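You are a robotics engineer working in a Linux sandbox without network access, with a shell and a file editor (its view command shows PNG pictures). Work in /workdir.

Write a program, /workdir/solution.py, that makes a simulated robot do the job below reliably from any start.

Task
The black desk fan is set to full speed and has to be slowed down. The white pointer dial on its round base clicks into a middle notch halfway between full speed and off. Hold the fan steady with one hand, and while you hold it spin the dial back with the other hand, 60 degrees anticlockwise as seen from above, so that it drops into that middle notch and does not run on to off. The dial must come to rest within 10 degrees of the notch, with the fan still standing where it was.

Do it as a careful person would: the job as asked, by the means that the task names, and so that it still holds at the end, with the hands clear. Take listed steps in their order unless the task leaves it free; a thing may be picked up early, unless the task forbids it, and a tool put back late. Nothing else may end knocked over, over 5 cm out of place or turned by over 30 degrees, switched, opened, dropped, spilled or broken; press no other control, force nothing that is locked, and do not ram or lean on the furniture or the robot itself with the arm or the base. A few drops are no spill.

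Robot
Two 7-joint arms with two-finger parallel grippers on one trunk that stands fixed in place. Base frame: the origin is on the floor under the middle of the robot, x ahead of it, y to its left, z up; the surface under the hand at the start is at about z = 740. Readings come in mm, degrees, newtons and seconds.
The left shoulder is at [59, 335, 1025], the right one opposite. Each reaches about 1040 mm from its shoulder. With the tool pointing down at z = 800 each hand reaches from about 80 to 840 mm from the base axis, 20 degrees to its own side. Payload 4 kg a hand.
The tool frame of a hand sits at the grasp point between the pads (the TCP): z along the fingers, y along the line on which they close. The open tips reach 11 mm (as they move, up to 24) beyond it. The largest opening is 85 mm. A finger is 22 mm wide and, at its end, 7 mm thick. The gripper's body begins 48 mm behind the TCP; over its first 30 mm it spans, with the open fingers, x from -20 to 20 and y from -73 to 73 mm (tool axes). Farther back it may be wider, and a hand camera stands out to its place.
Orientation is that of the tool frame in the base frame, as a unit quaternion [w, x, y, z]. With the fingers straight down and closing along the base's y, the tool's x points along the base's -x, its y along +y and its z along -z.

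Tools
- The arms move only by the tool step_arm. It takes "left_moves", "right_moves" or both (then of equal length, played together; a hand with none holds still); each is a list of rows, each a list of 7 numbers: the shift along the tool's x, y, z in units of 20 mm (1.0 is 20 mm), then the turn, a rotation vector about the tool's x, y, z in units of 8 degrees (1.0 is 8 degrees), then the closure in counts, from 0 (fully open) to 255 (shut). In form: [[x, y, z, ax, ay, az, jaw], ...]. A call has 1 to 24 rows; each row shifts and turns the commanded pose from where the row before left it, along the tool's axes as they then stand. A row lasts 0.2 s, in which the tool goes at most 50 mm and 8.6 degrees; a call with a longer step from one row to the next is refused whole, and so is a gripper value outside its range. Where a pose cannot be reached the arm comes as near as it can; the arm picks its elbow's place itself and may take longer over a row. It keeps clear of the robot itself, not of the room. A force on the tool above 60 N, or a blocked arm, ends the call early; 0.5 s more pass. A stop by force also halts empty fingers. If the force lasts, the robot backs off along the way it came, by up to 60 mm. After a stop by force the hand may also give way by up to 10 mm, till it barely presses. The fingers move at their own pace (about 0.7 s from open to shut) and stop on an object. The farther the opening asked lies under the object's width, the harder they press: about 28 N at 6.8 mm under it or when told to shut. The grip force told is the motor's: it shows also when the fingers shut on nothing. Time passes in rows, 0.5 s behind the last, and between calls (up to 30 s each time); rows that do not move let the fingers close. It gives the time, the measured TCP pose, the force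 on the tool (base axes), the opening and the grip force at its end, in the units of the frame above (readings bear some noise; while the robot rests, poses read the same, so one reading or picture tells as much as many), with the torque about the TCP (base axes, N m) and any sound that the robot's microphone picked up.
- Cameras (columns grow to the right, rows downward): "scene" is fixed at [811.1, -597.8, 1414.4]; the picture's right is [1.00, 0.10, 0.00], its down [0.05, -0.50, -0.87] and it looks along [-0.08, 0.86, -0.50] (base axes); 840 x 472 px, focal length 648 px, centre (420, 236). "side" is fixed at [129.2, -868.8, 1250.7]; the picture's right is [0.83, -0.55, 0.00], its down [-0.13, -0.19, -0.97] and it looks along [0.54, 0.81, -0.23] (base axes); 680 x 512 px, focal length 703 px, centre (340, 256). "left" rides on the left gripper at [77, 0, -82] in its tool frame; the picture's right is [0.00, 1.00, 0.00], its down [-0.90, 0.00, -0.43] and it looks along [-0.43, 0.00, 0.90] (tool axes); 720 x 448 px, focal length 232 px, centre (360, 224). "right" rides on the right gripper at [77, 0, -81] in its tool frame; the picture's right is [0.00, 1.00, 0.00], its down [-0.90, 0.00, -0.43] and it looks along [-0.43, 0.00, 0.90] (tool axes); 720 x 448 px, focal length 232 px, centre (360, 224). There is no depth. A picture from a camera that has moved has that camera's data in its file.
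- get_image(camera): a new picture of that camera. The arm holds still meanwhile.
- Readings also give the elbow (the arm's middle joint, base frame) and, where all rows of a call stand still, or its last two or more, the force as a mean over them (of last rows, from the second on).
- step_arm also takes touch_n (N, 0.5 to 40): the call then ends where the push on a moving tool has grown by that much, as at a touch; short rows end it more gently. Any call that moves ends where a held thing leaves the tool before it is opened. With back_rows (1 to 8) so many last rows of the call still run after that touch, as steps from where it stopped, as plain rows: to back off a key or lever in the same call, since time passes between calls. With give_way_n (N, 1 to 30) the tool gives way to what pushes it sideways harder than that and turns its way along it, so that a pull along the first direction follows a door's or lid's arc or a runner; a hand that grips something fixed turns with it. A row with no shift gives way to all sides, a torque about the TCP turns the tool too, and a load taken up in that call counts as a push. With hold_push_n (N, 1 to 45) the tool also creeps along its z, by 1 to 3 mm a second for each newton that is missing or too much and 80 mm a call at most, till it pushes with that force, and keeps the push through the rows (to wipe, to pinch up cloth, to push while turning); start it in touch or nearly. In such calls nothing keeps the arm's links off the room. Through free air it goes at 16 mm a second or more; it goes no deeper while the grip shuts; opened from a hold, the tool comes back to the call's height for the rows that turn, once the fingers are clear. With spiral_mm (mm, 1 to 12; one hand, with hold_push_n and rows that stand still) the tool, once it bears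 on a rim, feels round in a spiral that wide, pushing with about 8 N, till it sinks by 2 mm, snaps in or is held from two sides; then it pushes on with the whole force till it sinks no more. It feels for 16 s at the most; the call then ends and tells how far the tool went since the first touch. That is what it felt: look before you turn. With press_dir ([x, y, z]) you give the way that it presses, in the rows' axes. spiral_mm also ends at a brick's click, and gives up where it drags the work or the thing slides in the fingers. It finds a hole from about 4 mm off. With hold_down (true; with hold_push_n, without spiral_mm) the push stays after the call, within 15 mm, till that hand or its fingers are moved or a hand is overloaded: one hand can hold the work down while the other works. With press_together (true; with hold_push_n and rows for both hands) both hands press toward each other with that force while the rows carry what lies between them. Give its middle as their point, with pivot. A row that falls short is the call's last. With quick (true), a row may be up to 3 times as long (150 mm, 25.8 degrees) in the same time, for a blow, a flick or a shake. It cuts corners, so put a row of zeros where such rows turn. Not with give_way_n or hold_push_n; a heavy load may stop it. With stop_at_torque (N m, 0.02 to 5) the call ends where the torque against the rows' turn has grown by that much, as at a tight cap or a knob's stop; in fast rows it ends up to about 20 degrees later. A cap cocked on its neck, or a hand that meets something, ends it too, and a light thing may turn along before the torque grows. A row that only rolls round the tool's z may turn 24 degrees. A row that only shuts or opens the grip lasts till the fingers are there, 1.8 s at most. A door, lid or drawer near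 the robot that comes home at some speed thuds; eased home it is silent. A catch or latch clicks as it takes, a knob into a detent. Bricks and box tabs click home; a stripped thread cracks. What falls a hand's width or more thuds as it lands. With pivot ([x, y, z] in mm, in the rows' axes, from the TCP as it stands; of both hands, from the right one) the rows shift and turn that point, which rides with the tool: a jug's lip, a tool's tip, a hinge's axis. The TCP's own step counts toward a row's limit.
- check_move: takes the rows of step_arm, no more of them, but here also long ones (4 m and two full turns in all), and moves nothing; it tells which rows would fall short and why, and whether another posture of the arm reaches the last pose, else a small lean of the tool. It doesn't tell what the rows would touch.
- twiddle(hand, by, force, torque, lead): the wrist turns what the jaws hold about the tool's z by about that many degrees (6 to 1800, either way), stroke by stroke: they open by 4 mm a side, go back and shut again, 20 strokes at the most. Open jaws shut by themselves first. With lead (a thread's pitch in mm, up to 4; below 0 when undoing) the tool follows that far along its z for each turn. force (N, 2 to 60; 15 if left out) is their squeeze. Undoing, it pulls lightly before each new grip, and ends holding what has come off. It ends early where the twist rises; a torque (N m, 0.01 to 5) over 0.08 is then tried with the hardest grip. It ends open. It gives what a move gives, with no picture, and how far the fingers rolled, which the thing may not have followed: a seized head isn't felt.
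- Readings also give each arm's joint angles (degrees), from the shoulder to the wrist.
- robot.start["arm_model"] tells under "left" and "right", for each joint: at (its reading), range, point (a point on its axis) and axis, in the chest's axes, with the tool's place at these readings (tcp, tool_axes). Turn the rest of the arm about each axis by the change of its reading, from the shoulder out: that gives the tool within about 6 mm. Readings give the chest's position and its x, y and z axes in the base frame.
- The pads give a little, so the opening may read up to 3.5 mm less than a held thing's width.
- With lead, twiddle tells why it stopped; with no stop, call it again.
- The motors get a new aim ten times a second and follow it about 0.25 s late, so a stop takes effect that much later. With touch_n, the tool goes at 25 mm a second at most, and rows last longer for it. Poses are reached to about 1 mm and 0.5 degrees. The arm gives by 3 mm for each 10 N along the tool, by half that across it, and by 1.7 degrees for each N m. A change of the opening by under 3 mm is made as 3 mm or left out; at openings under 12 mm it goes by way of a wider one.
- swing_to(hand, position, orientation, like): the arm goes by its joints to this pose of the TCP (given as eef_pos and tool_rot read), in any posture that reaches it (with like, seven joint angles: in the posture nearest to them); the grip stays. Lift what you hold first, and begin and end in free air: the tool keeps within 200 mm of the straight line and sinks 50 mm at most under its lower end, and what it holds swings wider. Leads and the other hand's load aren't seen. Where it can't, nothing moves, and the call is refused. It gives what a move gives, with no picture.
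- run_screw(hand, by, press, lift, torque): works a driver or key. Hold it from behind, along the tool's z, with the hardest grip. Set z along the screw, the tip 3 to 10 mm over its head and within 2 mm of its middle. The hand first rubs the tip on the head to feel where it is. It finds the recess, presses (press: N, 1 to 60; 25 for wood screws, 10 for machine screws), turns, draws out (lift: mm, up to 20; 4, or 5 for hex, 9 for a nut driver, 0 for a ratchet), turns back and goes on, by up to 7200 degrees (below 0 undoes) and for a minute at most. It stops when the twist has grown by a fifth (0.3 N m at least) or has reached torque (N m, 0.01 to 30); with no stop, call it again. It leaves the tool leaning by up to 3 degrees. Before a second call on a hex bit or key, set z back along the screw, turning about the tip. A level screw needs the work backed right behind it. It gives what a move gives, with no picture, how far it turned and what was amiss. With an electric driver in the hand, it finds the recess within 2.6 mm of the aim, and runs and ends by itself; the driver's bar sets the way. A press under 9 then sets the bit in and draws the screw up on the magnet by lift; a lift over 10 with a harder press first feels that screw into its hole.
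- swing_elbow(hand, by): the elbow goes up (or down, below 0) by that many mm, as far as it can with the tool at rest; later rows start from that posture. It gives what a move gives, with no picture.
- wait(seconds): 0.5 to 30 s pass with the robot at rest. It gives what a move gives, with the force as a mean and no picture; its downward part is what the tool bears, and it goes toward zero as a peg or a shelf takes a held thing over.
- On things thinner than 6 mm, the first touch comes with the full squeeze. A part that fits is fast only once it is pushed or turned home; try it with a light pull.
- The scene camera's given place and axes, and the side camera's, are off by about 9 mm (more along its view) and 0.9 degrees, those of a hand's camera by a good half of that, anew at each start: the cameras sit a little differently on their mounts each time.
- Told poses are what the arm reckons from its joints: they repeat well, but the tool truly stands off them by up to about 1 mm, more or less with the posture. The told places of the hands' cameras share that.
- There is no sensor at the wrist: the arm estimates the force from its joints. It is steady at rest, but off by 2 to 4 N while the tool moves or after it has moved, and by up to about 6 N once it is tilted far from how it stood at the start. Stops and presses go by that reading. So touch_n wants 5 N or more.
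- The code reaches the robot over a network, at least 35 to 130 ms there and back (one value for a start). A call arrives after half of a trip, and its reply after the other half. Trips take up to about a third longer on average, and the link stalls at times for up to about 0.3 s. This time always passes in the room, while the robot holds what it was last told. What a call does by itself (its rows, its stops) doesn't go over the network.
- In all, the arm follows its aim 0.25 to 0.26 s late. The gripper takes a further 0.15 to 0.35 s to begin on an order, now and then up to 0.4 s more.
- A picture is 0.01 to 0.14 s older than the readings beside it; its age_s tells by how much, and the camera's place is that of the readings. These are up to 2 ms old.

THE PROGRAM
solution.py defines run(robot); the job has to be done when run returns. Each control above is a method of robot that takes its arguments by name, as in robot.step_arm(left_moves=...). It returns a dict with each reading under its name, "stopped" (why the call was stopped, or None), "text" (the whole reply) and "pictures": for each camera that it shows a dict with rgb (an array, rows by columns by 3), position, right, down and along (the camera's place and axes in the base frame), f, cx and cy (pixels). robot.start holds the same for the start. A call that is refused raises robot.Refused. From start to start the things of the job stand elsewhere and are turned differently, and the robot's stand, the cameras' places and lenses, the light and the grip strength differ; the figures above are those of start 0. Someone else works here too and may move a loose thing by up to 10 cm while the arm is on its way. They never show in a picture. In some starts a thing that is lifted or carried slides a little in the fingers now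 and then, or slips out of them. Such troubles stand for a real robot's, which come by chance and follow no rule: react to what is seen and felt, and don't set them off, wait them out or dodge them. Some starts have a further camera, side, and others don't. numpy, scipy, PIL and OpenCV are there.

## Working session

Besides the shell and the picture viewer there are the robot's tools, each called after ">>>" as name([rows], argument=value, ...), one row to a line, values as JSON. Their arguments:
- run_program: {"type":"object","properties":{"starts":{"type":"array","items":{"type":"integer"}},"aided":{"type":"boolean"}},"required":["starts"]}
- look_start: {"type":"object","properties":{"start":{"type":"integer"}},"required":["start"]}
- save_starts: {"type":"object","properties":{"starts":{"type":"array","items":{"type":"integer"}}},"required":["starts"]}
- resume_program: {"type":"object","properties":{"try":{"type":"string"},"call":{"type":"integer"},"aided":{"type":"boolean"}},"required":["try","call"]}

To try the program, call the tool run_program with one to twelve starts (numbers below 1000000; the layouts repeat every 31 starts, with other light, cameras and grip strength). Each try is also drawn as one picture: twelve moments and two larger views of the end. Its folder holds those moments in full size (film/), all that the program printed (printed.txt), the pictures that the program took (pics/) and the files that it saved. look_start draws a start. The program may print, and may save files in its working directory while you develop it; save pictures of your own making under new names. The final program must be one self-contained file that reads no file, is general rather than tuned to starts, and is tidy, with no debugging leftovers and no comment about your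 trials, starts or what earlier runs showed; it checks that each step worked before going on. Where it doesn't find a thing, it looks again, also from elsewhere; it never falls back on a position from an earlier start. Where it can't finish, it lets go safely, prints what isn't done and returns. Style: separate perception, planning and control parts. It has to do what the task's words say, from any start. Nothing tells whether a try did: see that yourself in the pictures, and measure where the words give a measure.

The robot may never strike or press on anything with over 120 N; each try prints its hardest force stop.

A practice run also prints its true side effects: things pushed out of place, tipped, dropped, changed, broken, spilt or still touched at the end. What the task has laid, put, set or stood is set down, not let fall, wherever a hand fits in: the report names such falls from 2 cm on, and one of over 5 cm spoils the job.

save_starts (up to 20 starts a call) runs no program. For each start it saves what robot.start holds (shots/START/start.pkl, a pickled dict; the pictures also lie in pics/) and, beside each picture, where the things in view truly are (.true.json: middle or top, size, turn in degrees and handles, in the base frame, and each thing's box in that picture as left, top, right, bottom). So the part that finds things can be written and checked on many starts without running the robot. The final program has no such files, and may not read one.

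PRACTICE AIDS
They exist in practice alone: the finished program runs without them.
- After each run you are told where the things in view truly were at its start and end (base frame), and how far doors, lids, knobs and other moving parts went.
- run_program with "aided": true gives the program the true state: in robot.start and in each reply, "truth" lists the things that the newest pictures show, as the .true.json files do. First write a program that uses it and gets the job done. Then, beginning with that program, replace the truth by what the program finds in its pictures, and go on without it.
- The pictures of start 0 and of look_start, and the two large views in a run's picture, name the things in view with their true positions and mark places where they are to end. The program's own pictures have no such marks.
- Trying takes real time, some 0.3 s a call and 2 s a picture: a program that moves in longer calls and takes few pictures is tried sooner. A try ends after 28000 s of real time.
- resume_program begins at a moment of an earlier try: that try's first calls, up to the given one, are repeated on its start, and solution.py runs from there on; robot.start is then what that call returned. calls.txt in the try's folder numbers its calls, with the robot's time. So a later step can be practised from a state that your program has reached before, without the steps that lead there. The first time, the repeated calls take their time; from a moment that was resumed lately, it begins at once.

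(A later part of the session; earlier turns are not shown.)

View /workdir/view/h1.png

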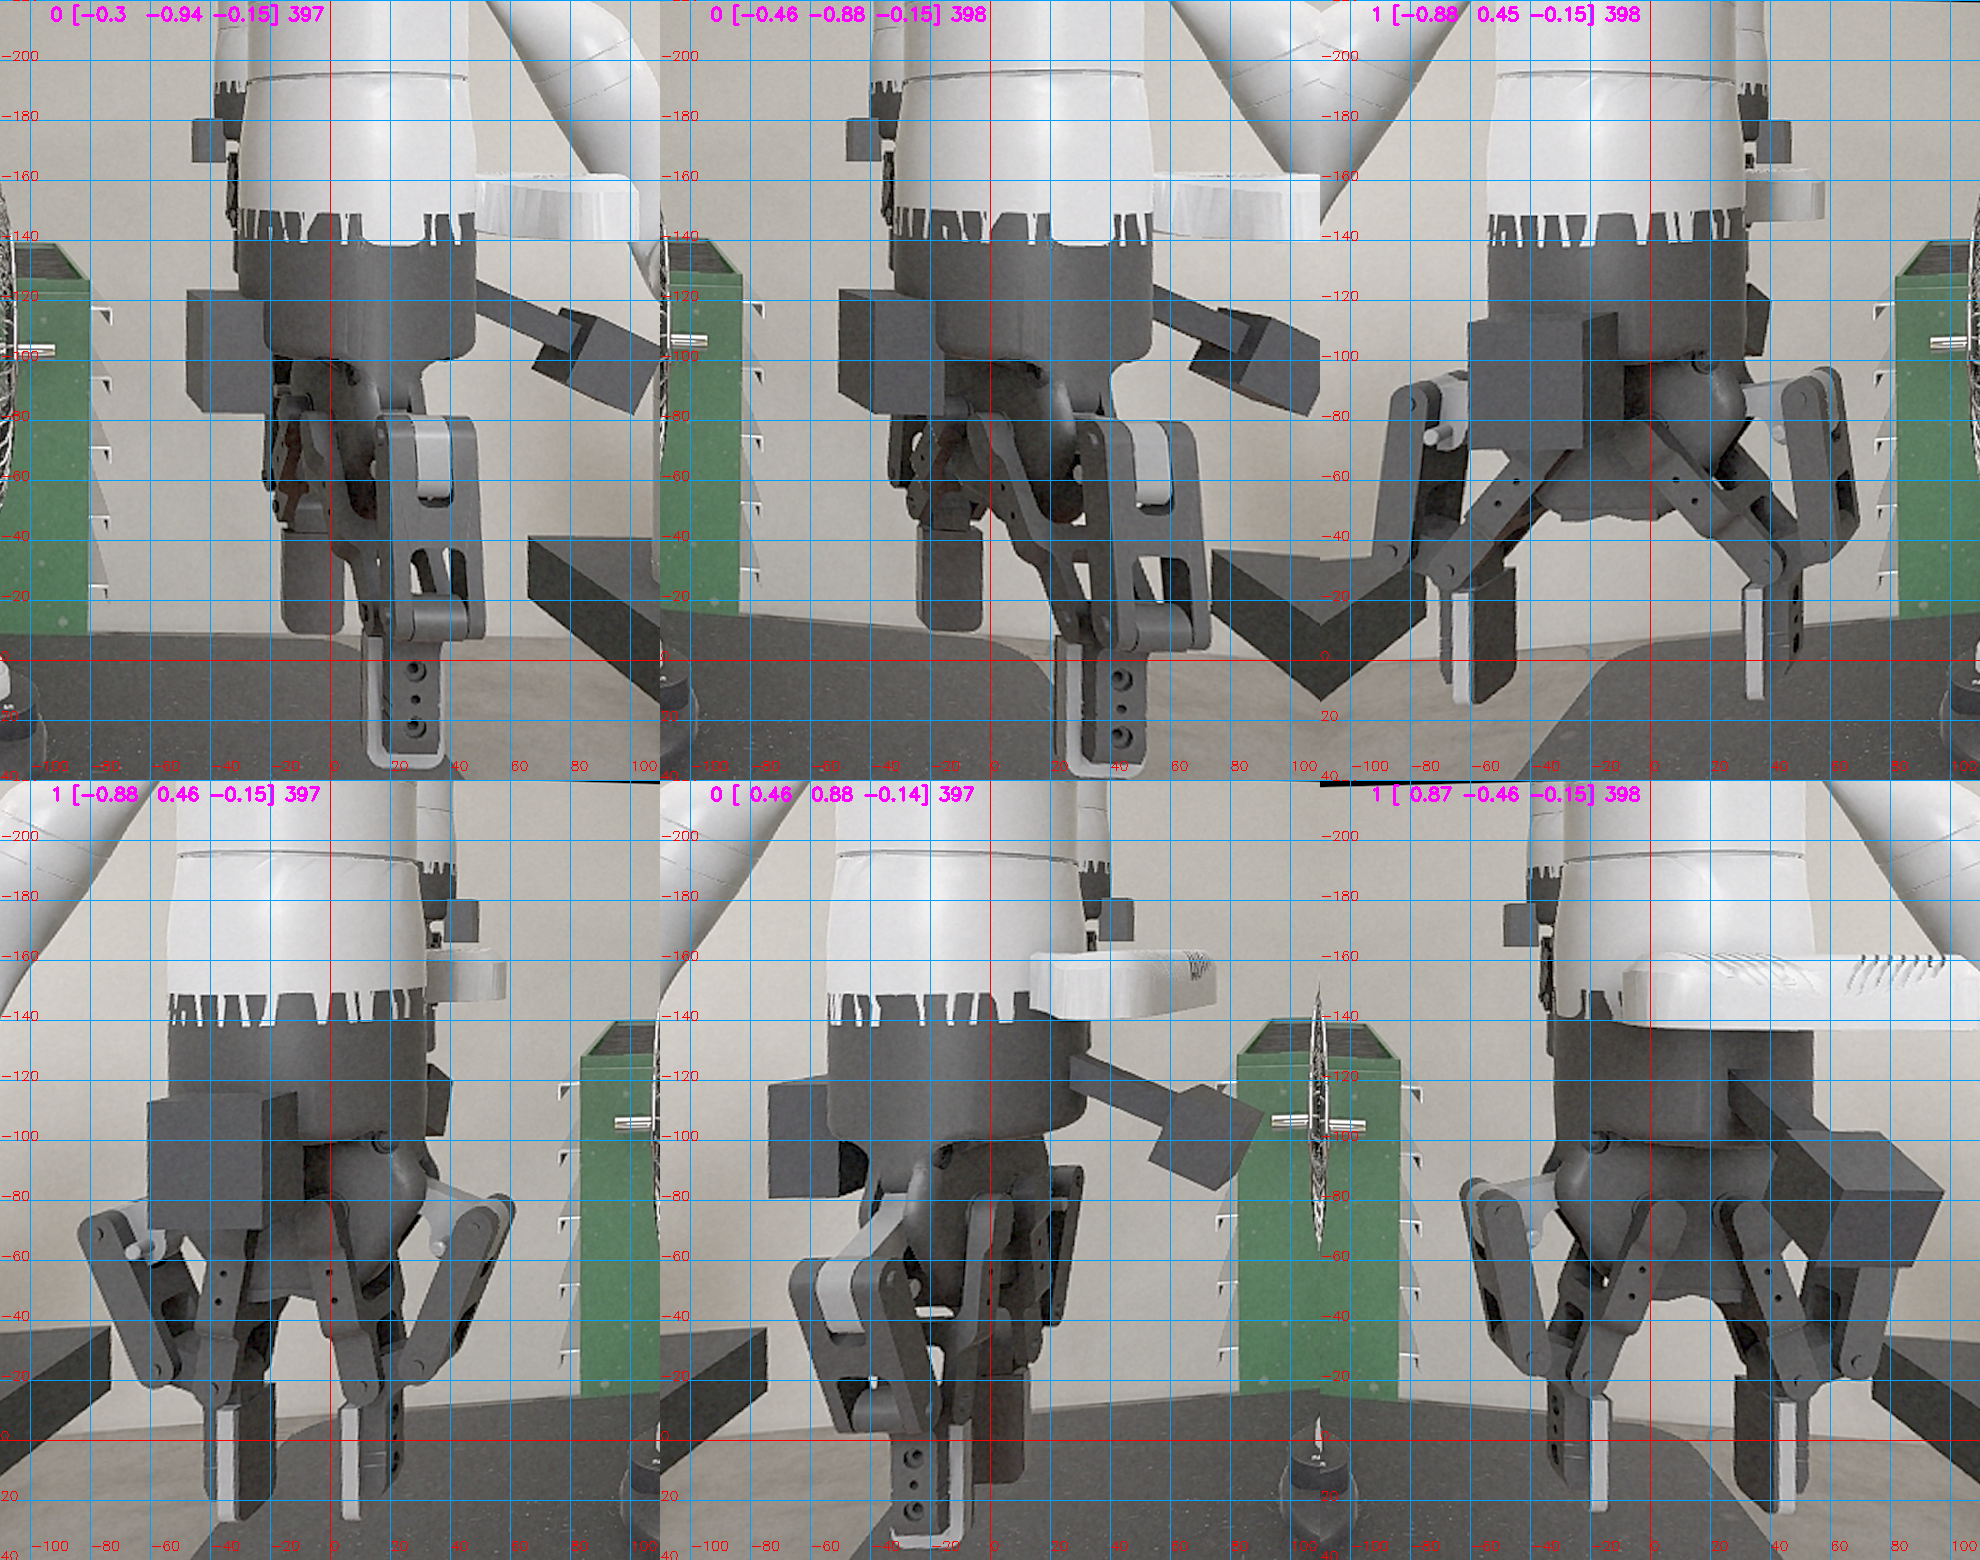

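```bash
mkdir -p /workdir/dev; cd /workdir; cat > dev/study.py <<'E'
import numpy as np, pickle, json, itertools, sys
from scipy.spatial import cKDTree
from scipy.spatial.transform import Rotation as Ro
def edges(lo,hi,step=7):
    ax=[np.linspace(a,b,int(np.ceil((b-a)/step))+1) for a,b in zip(lo,hi)]
    g=np.stack(np.meshgrid(*ax,indexing='ij'),-1).reshape(-1,3)
    on=(np.isclose(g,lo)|np.isclose(g,hi)).sum(1)>=2
    return np.c_[g[on],np.zeros(on.sum())]
def rod(a,b,r,step=8):
    n=int(np.linalg.norm(np.subtract(b,a))/step)+2
    return np.c_[np.linspace(a,b,n),np.full(n,r)]
def hand(w):
    lift=np.sqrt(57.5**2-(w/2-5.6)**2); reach=lift-33; a=np.arctan2(lift,w/2-5.6)-np.radians(49.9)
    pads=[];links=[]
    for s in (-1,1):
        p=edges([-11,w/2,reach-38],[11,w/2+7.5,reach]); p[:,1]*=s; pads.append(p)
        path=[(w/2+7.5,reach-44.5),(w/2+25.5,reach-51),(30.6+31.7*np.cos(a-.12),-83.5+31.7*np.sin(a-.12)),(30.6,-83.5)]
        for x in (-12,12):
            for p,q in zip(path,path[1:]): links.append(rod([x,s*p[0],p[1]],[x,s*q[0],q[1]],7))
            links.append(rod([x,s*13,-77],[x,s*path[0][0],path[0][1]],7))
    cube=edges([-12,-12,-12],[12,12,12]); cube[:,:3]=Ro.from_euler('y',-25.5,degrees=True).apply(cube[:,:3])+[83,0,-96]
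    t=np.linspace(0,2*np.pi,24,endpoint=False)
    ring=np.c_[35*np.cos(t),35*np.sin(t),np.full(24,-104),np.full(24,3)]
    body=[cube,rod([40,0,-120],[75,0,-103],6),edges([-54,-16,-119],[-33,16,-82]),edges([35,-46,-164],[78,46,-141]),ring,rod([0,0,-135],[0,0,-270],39,15),rod([0,0,-309],[0,0,-309],55),edges([-16,-30,-100],[16,30,-48])]
    return np.vstack(pads),np.vstack(links+body)
def cyl(r,h,R,H,c=0):
    a,b=r-R+c,np.abs(h)-H+c
    return np.hypot(np.maximum(a,0),np.maximum(b,0))+np.minimum(np.maximum(a,b),0)-c
def head(P,corner):
    u,v,z=P[...,0],P[...,1],P[...,2]; r=np.hypot(v,z-265)
    cage=np.minimum(cyl(r,u-39,131,46,corner),np.hypot(r-131,u-40)-3.5)
    return np.minimum.reduce([cage,cyl(r,u+60,51,55,15),cyl(np.hypot(u+25,v),z-195,36,30,5)])
def foot(P):
    r=np.hypot(P[...,0],P[...,1]); z=P[...,2]
    top=37-25*(np.minimum(r,106)/106)**2
    return np.minimum(z,np.hypot(np.maximum(r-106,0),np.maximum(z-top,0))+np.minimum(z-top,0)*(r<106))
def column(P): return cyl(np.hypot(P[...,0],P[...,1]),P[...,2]-100,18,100)
def dial(P):
    r=np.hypot(P[...,0]-65,P[...,1]); return np.minimum(cyl(r,P[...,2],34,36),cyl(r,P[...,2],16,59))
def aim(psi,theta,up=1):
    a,t=np.radians([psi,theta])
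    z=-np.array([np.cos(a)*np.cos(t),np.sin(a)*np.cos(t),np.sin(t)])
    x=np.array([-np.cos(a)*np.sin(t),-np.sin(a)*np.sin(t),np.cos(t)])*up
    return np.column_stack([x,np.cross(z,x),z])
if __name__=='__main__':
  np.set_printoptions(linewidth=200,suppress=True)
  for corner in (40,0):
    print('corner',corner)
    for up in (1,-1):
        print('dial up',up,'alpha 0..130')
        pads,body=hand(45)
        for th in (5,10,15,20,25,30,35,40):
            out=[]
            for al in range(0,131,10):
                R=aim(al,th,up); t=np.radians(th); p=np.array([65,0,36+3+9.6*np.sin(t)+11*np.cos(t)])-14*R[:,2]
                B=body[:,:3]@R.T+p
                out.append((np.minimum.reduce([head(B,corner),foot(B),column(B)])-body[:,3]).min())
            print(th,np.round(out))
        print('hold up',up,'beta 50..180')
        pads,body=hand(60)
        for th in ((-5,0,5,10,15) if up>0 else (10,15,20,25)):
          for zh in (70,80,90,100):
            out=[]
            for al in range(50,181,10):
                R=aim(al,th,up); p=np.array([0,0,zh])-10*R[:,2]
                B=body[:,:3]@R.T+p
                out.append((np.minimum.reduce([head(B,corner),foot(B),dial(B)])-body[:,3]).min())
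            print(th,zh,np.round(out))
E
python3 dev/study.py
```

```text
corner 40
dial up 1 alpha 0..130
5 [  5.   5.   5.   5.   5.   5.   5.   5.   5.   3.  -9. -14. -18. -23.]
10 [ 15.  15.  15.  15.  15.  15.  15.  12.   9.   4.  -2.  -3. -14. -23.]
15 [ 25.  25.  25.  25.  24.  21.  13.   5.  -2.  -8. -11. -13. -15. -22.]
20 [ 35.  34.  31.  26.  19.  12.   4.  -4. -12. -20. -24. -26. -27. -26.]
25 [ 28.  25.  21.  16.  10.   3.  -4. -12. -20. -30. -36. -39. -40. -39.]
30 [ 17.  14.  11.   6.   1.  -5. -11. -18. -25. -32. -41. -45. -45. -44.]
35 [  6.   4.   0.  -3.  -8. -12. -17. -22. -27. -32. -41. -46. -46. -45.]
40 [ -5.  -7. -10. -13. -16. -20. -24. -35. -40. -45. -45. -46. -47. -51.]
hold up 1 beta 50..180
-5 70 [-13. -13. -13. -13. -13. -13. -13. -13. -13. -13. -13. -13. -13. -13.]
-5 80 [-3. -3. -3. -3. -3. -3. -3. -3. -3. -3. -3. -3. -3. -3.]
-5 90 [-6. -5. -2.  2.  7.  7.  7.  7.  7.  7.  7.  7.  7.  7.]
-5 100 [-12. -12.  -9.  -4.   3.  14.  17.  17.  17.  17.  17.  17.  17.  17.]
0 70 [-8. -8. -3. -2. -2. -2. -2. -2. -2. -2. -2. -2. -2. -2.]
0 80 [-10.  -9.  -5.  -1.   6.   8.   8.   8.   8.   8.   8.   8.   8.   8.]
0 90 [-17. -16. -13.  -8.  -0.  10.  18.  18.  18.  18.  18.  18.  18.  18.]
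0 100 [-23. -23. -20. -15.  -6.   6.  19.  25.  28.  28.  28.  21.  18.  17.]
5 70 [-13. -12.  -8.  -4.   3.   8.   8.   8.   8.   8.   8.   8.   8.   8.]
5 80 [-21. -20. -16. -12.  -4.   7.  18.  18.  18.  18.  18.  18.  18.  18.]
5 90 [-28. -27. -24. -19.  -9.   2.  14.  26.  28.  27.  24.  20.  16.  16.]
5 100 [-34. -34. -31. -25. -14.  -1.  12.  22.  25.  27.  19.  10.   6.   6.]
10 70 [-24. -23. -19. -14.  -6.   3.  14.  18.  18.  18.  16.  14.  13.  12.]
10 80 [-31. -31. -26. -21. -12.  -1.  10.  21.  22.  18.  16.  14.  13.  12.]
10 90 [-38. -38. -34. -27. -16.  -4.   8.  20.  22.  18.  16.  11.   7.   7.]
10 100 [-43. -43. -41. -31. -18.  -6.   7.  19.  22.  18.   9.   1.  -3.  -3.]
15 70 [-34. -34. -30. -24. -14.  -4.   7.  16.  12.   9.   6.   5.   3.   3.]
15 80 [-41. -40. -37. -29. -17.  -6.   4.  15.  12.   9.   6.   5.   3.   3.]
15 90 [-45. -44. -43. -33. -19.  -8.   4.  15.  12.   9.   6.   2.  -0.  -1.]
15 100 [-45. -44. -46. -33. -19.  -8.   4.  15.  12.   9.  -0.  -7. -10. -11.]
dial up -1 alpha 0..130
5 [-38. -38. -38. -38. -38. -38. -38. -38. -38. -38. -42. -47. -52. -57.]
10 [-26. -26. -26. -26. -26. -26. -26. -26. -26. -26. -26. -35. -39. -44.]
15 [-14. -14. -14. -14. -14. -14. -14. -14. -14. -14. -14. -22. -27. -32.]
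20 [ -1.  -1.  -1.  -1.  -1.  -1.  -1.  -1.  -1.  -1.  -1.  -6. -16. -23.]
25 [ 12.  12.  12.  12.  12.  12.  12.  12.  11.   7.   2.  -7. -17. -24.]
30 [ 24.  24.  24.  24.  24.  18.  12.   6.   2.  -1.  -4.  -9. -17. -23.]
35 [ 31.  28.  25.  20.  15.   9.   4.  -2.  -7. -11. -14. -16. -19. -23.]
40 [ 21.  19.  15.  11.   6.   1.  -4. -10. -16. -23. -25. -27. -28. -28.]
hold up -1 beta 50..180
10 70 [-15. -15. -15. -15. -15. -15. -15. -15. -15. -15. -15. -15. -15. -15.]
10 80 [-5. -5. -5. -5. -5. -5. -5. -5. -5. -5. -5. -5. -5. -5.]
10 90 [-8. -7. -4.  0.  5.  5.  5.  5.  5.  5.  5.  5.  5.  5.]
10 100 [-16. -15. -12.  -8.  -1.   7.  14.  15.  15.  15.  15.  15.  15.  15.]
15 70 [-0.  0.  1.  3.  3.  3.  3.  3.  3.  3.  3.  3.  3.  3.]
15 80 [-9. -7. -4. -1.  5.  7.  7.  7.  7.  7.  7.  7.  7.  7.]
15 90 [-17. -16. -13.  -9.  -3.   6.  15.  16.  16.  16.  16.  16.  15.  14.]
15 100 [-25. -24. -21. -17.  -9.   0.  11.  15.  19.  20.  17.  15.  14.  14.]
20 70 [-9. -7. -4. -1.  4. 10. 10. 10. 10. 10. 10. 10. 10. 10.]
20 80 [-18. -16. -13.  -9.  -4.   4.  13.  18.  17.  14.  12.  11.  10.   9.]
20 90 [-26. -25. -21. -18. -11.  -2.   8.  18.  16.  13.  10.   9.   7.   7.]
20 100 [-34. -33. -30. -25. -17.  -6.   5.  12.  15.  13.  10.   9.   7.   7.]
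25 70 [-17. -15. -12.  -9.  -4.   3.  11.  16.  13.  11.  10.   9.   8.   8.]
25 80 [-26. -24. -21. -17. -11.  -3.   6.  13.   9.   6.   3.   1.   0.   0.]
25 90 [-35. -33. -30. -25. -17.  -8.   2.  12.   9.   5.   3.   1.  -0.  -0.]
25 100 [-42. -41. -38. -32. -22. -11.  -0.   8.   9.   5.   3.   1.  -0.  -0.]
corner 0
dial up 1 alpha 0..130
5 [  5.   5.   5.   5.   5.   5.   5.   5.   5.   3.  -9. -14. -18. -23.]
10 [ 15.  15.  15.  15.  15.  15.   8.   2.   2.   3.  -2.  -3. -14. -23.]
15 [ 25.  25.  25.  25.  24.  14.   4.  -8.  -9.  -9. -11. -15. -19. -22.]
20 [ 35.  34.  30.  24.  17.   8.  -1. -11. -20. -22. -24. -27. -29. -28.]
25 [ 28.  25.  21.  15.   9.   1.  -7. -15. -24. -32. -36. -39. -40. -39.]
30 [ 17.  14.  11.   6.   1.  -5. -12. -19. -25. -32. -41. -45. -45. -44.]
35 [  6.   4.   0.  -3.  -8. -12. -19. -23. -27. -32. -41. -46. -46. -45.]
40 [ -5.  -7. -10. -13. -16. -20. -26. -35. -40. -45. -45. -46. -47. -51.]
hold up 1 beta 50..180
-5 70 [-13. -13. -13. -13. -13. -13. -13. -13. -13. -13. -13. -13. -13. -13.]
-5 80 [-7. -3. -3. -3. -3. -3. -3. -3. -3. -3. -3. -3. -3. -3.]
-5 90 [-13.  -8.  -2.   2.   5.   5.   7.   7.   7.   7.   7.   7.   7.   7.]
-5 100 [-18. -16.  -9.  -5.  -2.  -2.  15.  17.  17.  17.  17.  17.  17.  17.]
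0 70 [-8. -8. -3. -2. -2. -2. -2. -2. -2. -2. -2. -2. -2. -2.]
0 80 [-17. -11.  -5.  -1.   1.   1.   8.   8.   8.   8.   8.   8.   8.   8.]
0 90 [-23. -19. -13.  -9.  -6.  -3.  13.  18.  18.  18.  18.  18.  18.  18.]
0 100 [-27. -26. -20. -16. -13.  -3.  13.  23.  23.  23.  23.  21.  18.  17.]
5 70 [-18. -13.  -8.  -5.  -3.  -2.   8.   8.   8.   8.   8.   8.   8.   8.]
5 80 [-24. -21. -16. -12. -10.  -5.  10.  18.  18.  18.  18.  18.  18.  18.]
5 90 [-30. -29. -24. -20. -17.  -5.  10.  24.  28.  27.  24.  20.  16.  16.]
5 100 [-35. -34. -31. -27. -19.  -5.  10.  20.  20.  20.  19.  10.   6.   6.]
10 70 [-27. -23. -19. -15. -13.  -6.   7.  18.  18.  18.  16.  14.  13.  12.]
10 80 [-33. -31. -26. -23. -19.  -6.   7.  19.  22.  18.  16.  14.  13.  12.]
10 90 [-38. -38. -34. -31. -19.  -6.   7.  19.  22.  18.  16.  11.   7.   7.]
10 100 [-43. -43. -41. -33. -19.  -6.   7.  16.  17.  17.   9.   1.  -3.  -3.]
15 70 [-35. -35. -30. -26. -19.  -8.   4.  15.  12.   9.   6.   5.   3.   3.]
15 80 [-41. -40. -37. -32. -19.  -8.   4.  15.  12.   9.   6.   5.   3.   3.]
15 90 [-45. -44. -43. -33. -19.  -8.   4.  15.  12.   9.   6.   2.  -0.  -1.]
15 100 [-45. -44. -46. -34. -19.  -8.   4.  13.  12.   9.  -0.  -7. -10. -11.]
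dial up -1 alpha 0..130
5 [-38. -38. -38. -38. -38. -38. -38. -38. -38. -38. -42. -47. -52. -57.]
10 [-26. -26. -26. -26. -26. -26. -26. -26. -26. -26. -26. -35. -39. -44.]
15 [-14. -14. -14. -14. -14. -14. -14. -14. -14. -14. -14. -22. -27. -32.]
20 [ -1.  -1.  -1.  -1.  -1.  -1.  -1.  -1.  -1.  -1.  -1.  -6. -16. -23.]
25 [ 12.  12.  12.  12.  12.  10.   7.   6.   6.   7.   2.  -7. -17. -24.]
30 [ 24.  24.  24.  21.  13.   4.  -2.  -2.  -2.  -2.  -4.  -9. -17. -23.]
35 [ 28.  24.  19.  13.   6.  -2.  -8. -11. -11. -12. -14. -18. -22. -23.]
40 [ 19.  15.  11.   6.  -1.  -7. -14. -18. -22. -23. -25. -29. -30. -31.]
hold up -1 beta 50..180
10 70 [-15. -15. -15. -15. -15. -15. -15. -15. -15. -15. -15. -15. -15. -15.]
10 80 [-5. -5. -5. -5. -5. -5. -5. -5. -5. -5. -5. -5. -5. -5.]
10 90 [-13.  -8.  -4.   0.   2.   3.   5.   5.   5.   5.   5.   5.   5.   5.]
10 100 [-21. -17. -12.  -8.  -5.  -4.   6.  15.  15.  15.  15.  15.  15.  15.]
15 70 [-3.  0.  1.  3.  3.  3.  3.  3.  3.  3.  3.  3.  3.  3.]
15 80 [-12.  -8.  -4.  -1.   1.   2.   4.   7.   7.   7.   7.   7.   7.   7.]
15 90 [-21. -17. -13.  -9.  -7.  -6.   4.  16.  16.  16.  16.  16.  15.  14.]
15 100 [-28. -25. -21. -17. -15. -10.   4.  13.  12.  13.  14.  15.  14.  14.]
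20 70 [-11.  -7.  -4.  -1.   1.   1.   2.  10.  10.  10.  10.  10.  10.  10.]
20 80 [-20. -16. -13. -10.  -8.  -7.   1.  13.  17.  14.  12.  11.  10.   9.]
20 90 [-29. -25. -21. -18. -16. -11.   1.  13.  16.  13.  10.   9.   7.   7.]
20 100 [-34. -34. -30. -26. -23. -11.   1.   7.   8.   9.  10.   9.   7.   7.]
25 70 [-20. -16. -12. -10.  -8.  -7.  -1.   9.  13.  11.  10.   9.   8.   8.]
25 80 [-28. -24. -21. -18. -16. -12.  -1.   9.   9.   6.   3.   1.   0.   0.]
25 90 [-35. -33. -30. -27. -23. -12.  -1.   9.   9.   5.   3.   1.  -0.  -0.]
25 100 [-42. -41. -38. -34. -23. -12.  -1.   1.   3.   5.   3.   1.  -0.  -0.]
```

```bash
cd /workdir; python3 - <<'E'
import pickle,numpy as np
from PIL import Image
d=pickle.load(open('shots/0/start.pkl','rb'))['pictures']
def ray(p,u,v):
    r=p['along']+(u-p['cx'])/p['f']*p['right']+(v-p['cy'])/p['f']*p['down']; return p['position'],r/np.linalg.norm(r)
def tri(*rs):
    A=sum(np.eye(3)-np.outer(r,r) for o,r in rs); b=sum((np.eye(3)-np.outer(r,r))@o for o,r in rs); X=np.linalg.solve(A,b)
    return np.round(X),[round(np.linalg.norm(np.cross(X-o,r))) for o,r in rs]
def onz(p,u,v,z):
    o,r=ray(p,u,v); return np.round(o+r*(z-o[2])/r[2])
print('cab top near corner',tri(ray(d['scene'],366,96),ray(d['side'],98,207)))
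print('cab handle end',tri(ray(d['scene'],384,142),ray(d['side'],128,254)))
print('cab floor corners',onz(d['left'],488,148,60),onz(d['left'],468,245,60))
print('wall floor',onz(d['left'],400,234,0))
print('table corners',onz(d['left'],340,87,740),onz(d['left'],345,365,740),onz(d['right'],645,52,740),onz(d['right'],200,358,740),onz(d['right'],200,55,740))
for z in (950,1000): print([onz(d['scene'],*q,z) for q in ((366,96),(576,102),(404,27),(553,30))])
E
python3 -c "
import pickle
from PIL import Image
ims=[Image.fromarray(pickle.load(open(f'/workdir/shots/{s}/start.pkl','rb'))['pictures'][c]['rgb']).resize((640,460)) for s,c in [(s,'side') for s in (2,3,5,8,10,11,16,22,24,27,29,7)]]
S=Image.new('RGB',(1920,1840))
for i,im in enumerate(ims): S.paste(im,(640*(i%3),460*(i//3)))
S.save('/workdir/view/a.png')"
```

```text
cab top near corner (array([554., 791., 971.]), [10, 10])
cab handle end (array([600., 752., 869.]), [0, 0])
cab floor corners [544. 799.  60.] [1029.  810.   60.]
wall floor [996. 462.   0.]
table corners [376. 220. 740.] [965. 210. 740.] [366. 191. 740.] [ 964. -556.  740.] [ 369. -380.  740.]
[array([550., 827., 950.]), array([1023.,  830.,  950.]), array([ 553., 1544.,  950.]), array([1030., 1546.,  950.])]
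[array([ 578.,  674., 1000.]), array([1000.,  676., 1000.]), array([ 581., 1313., 1000.]), array([1006., 1315., 1000.])]
```

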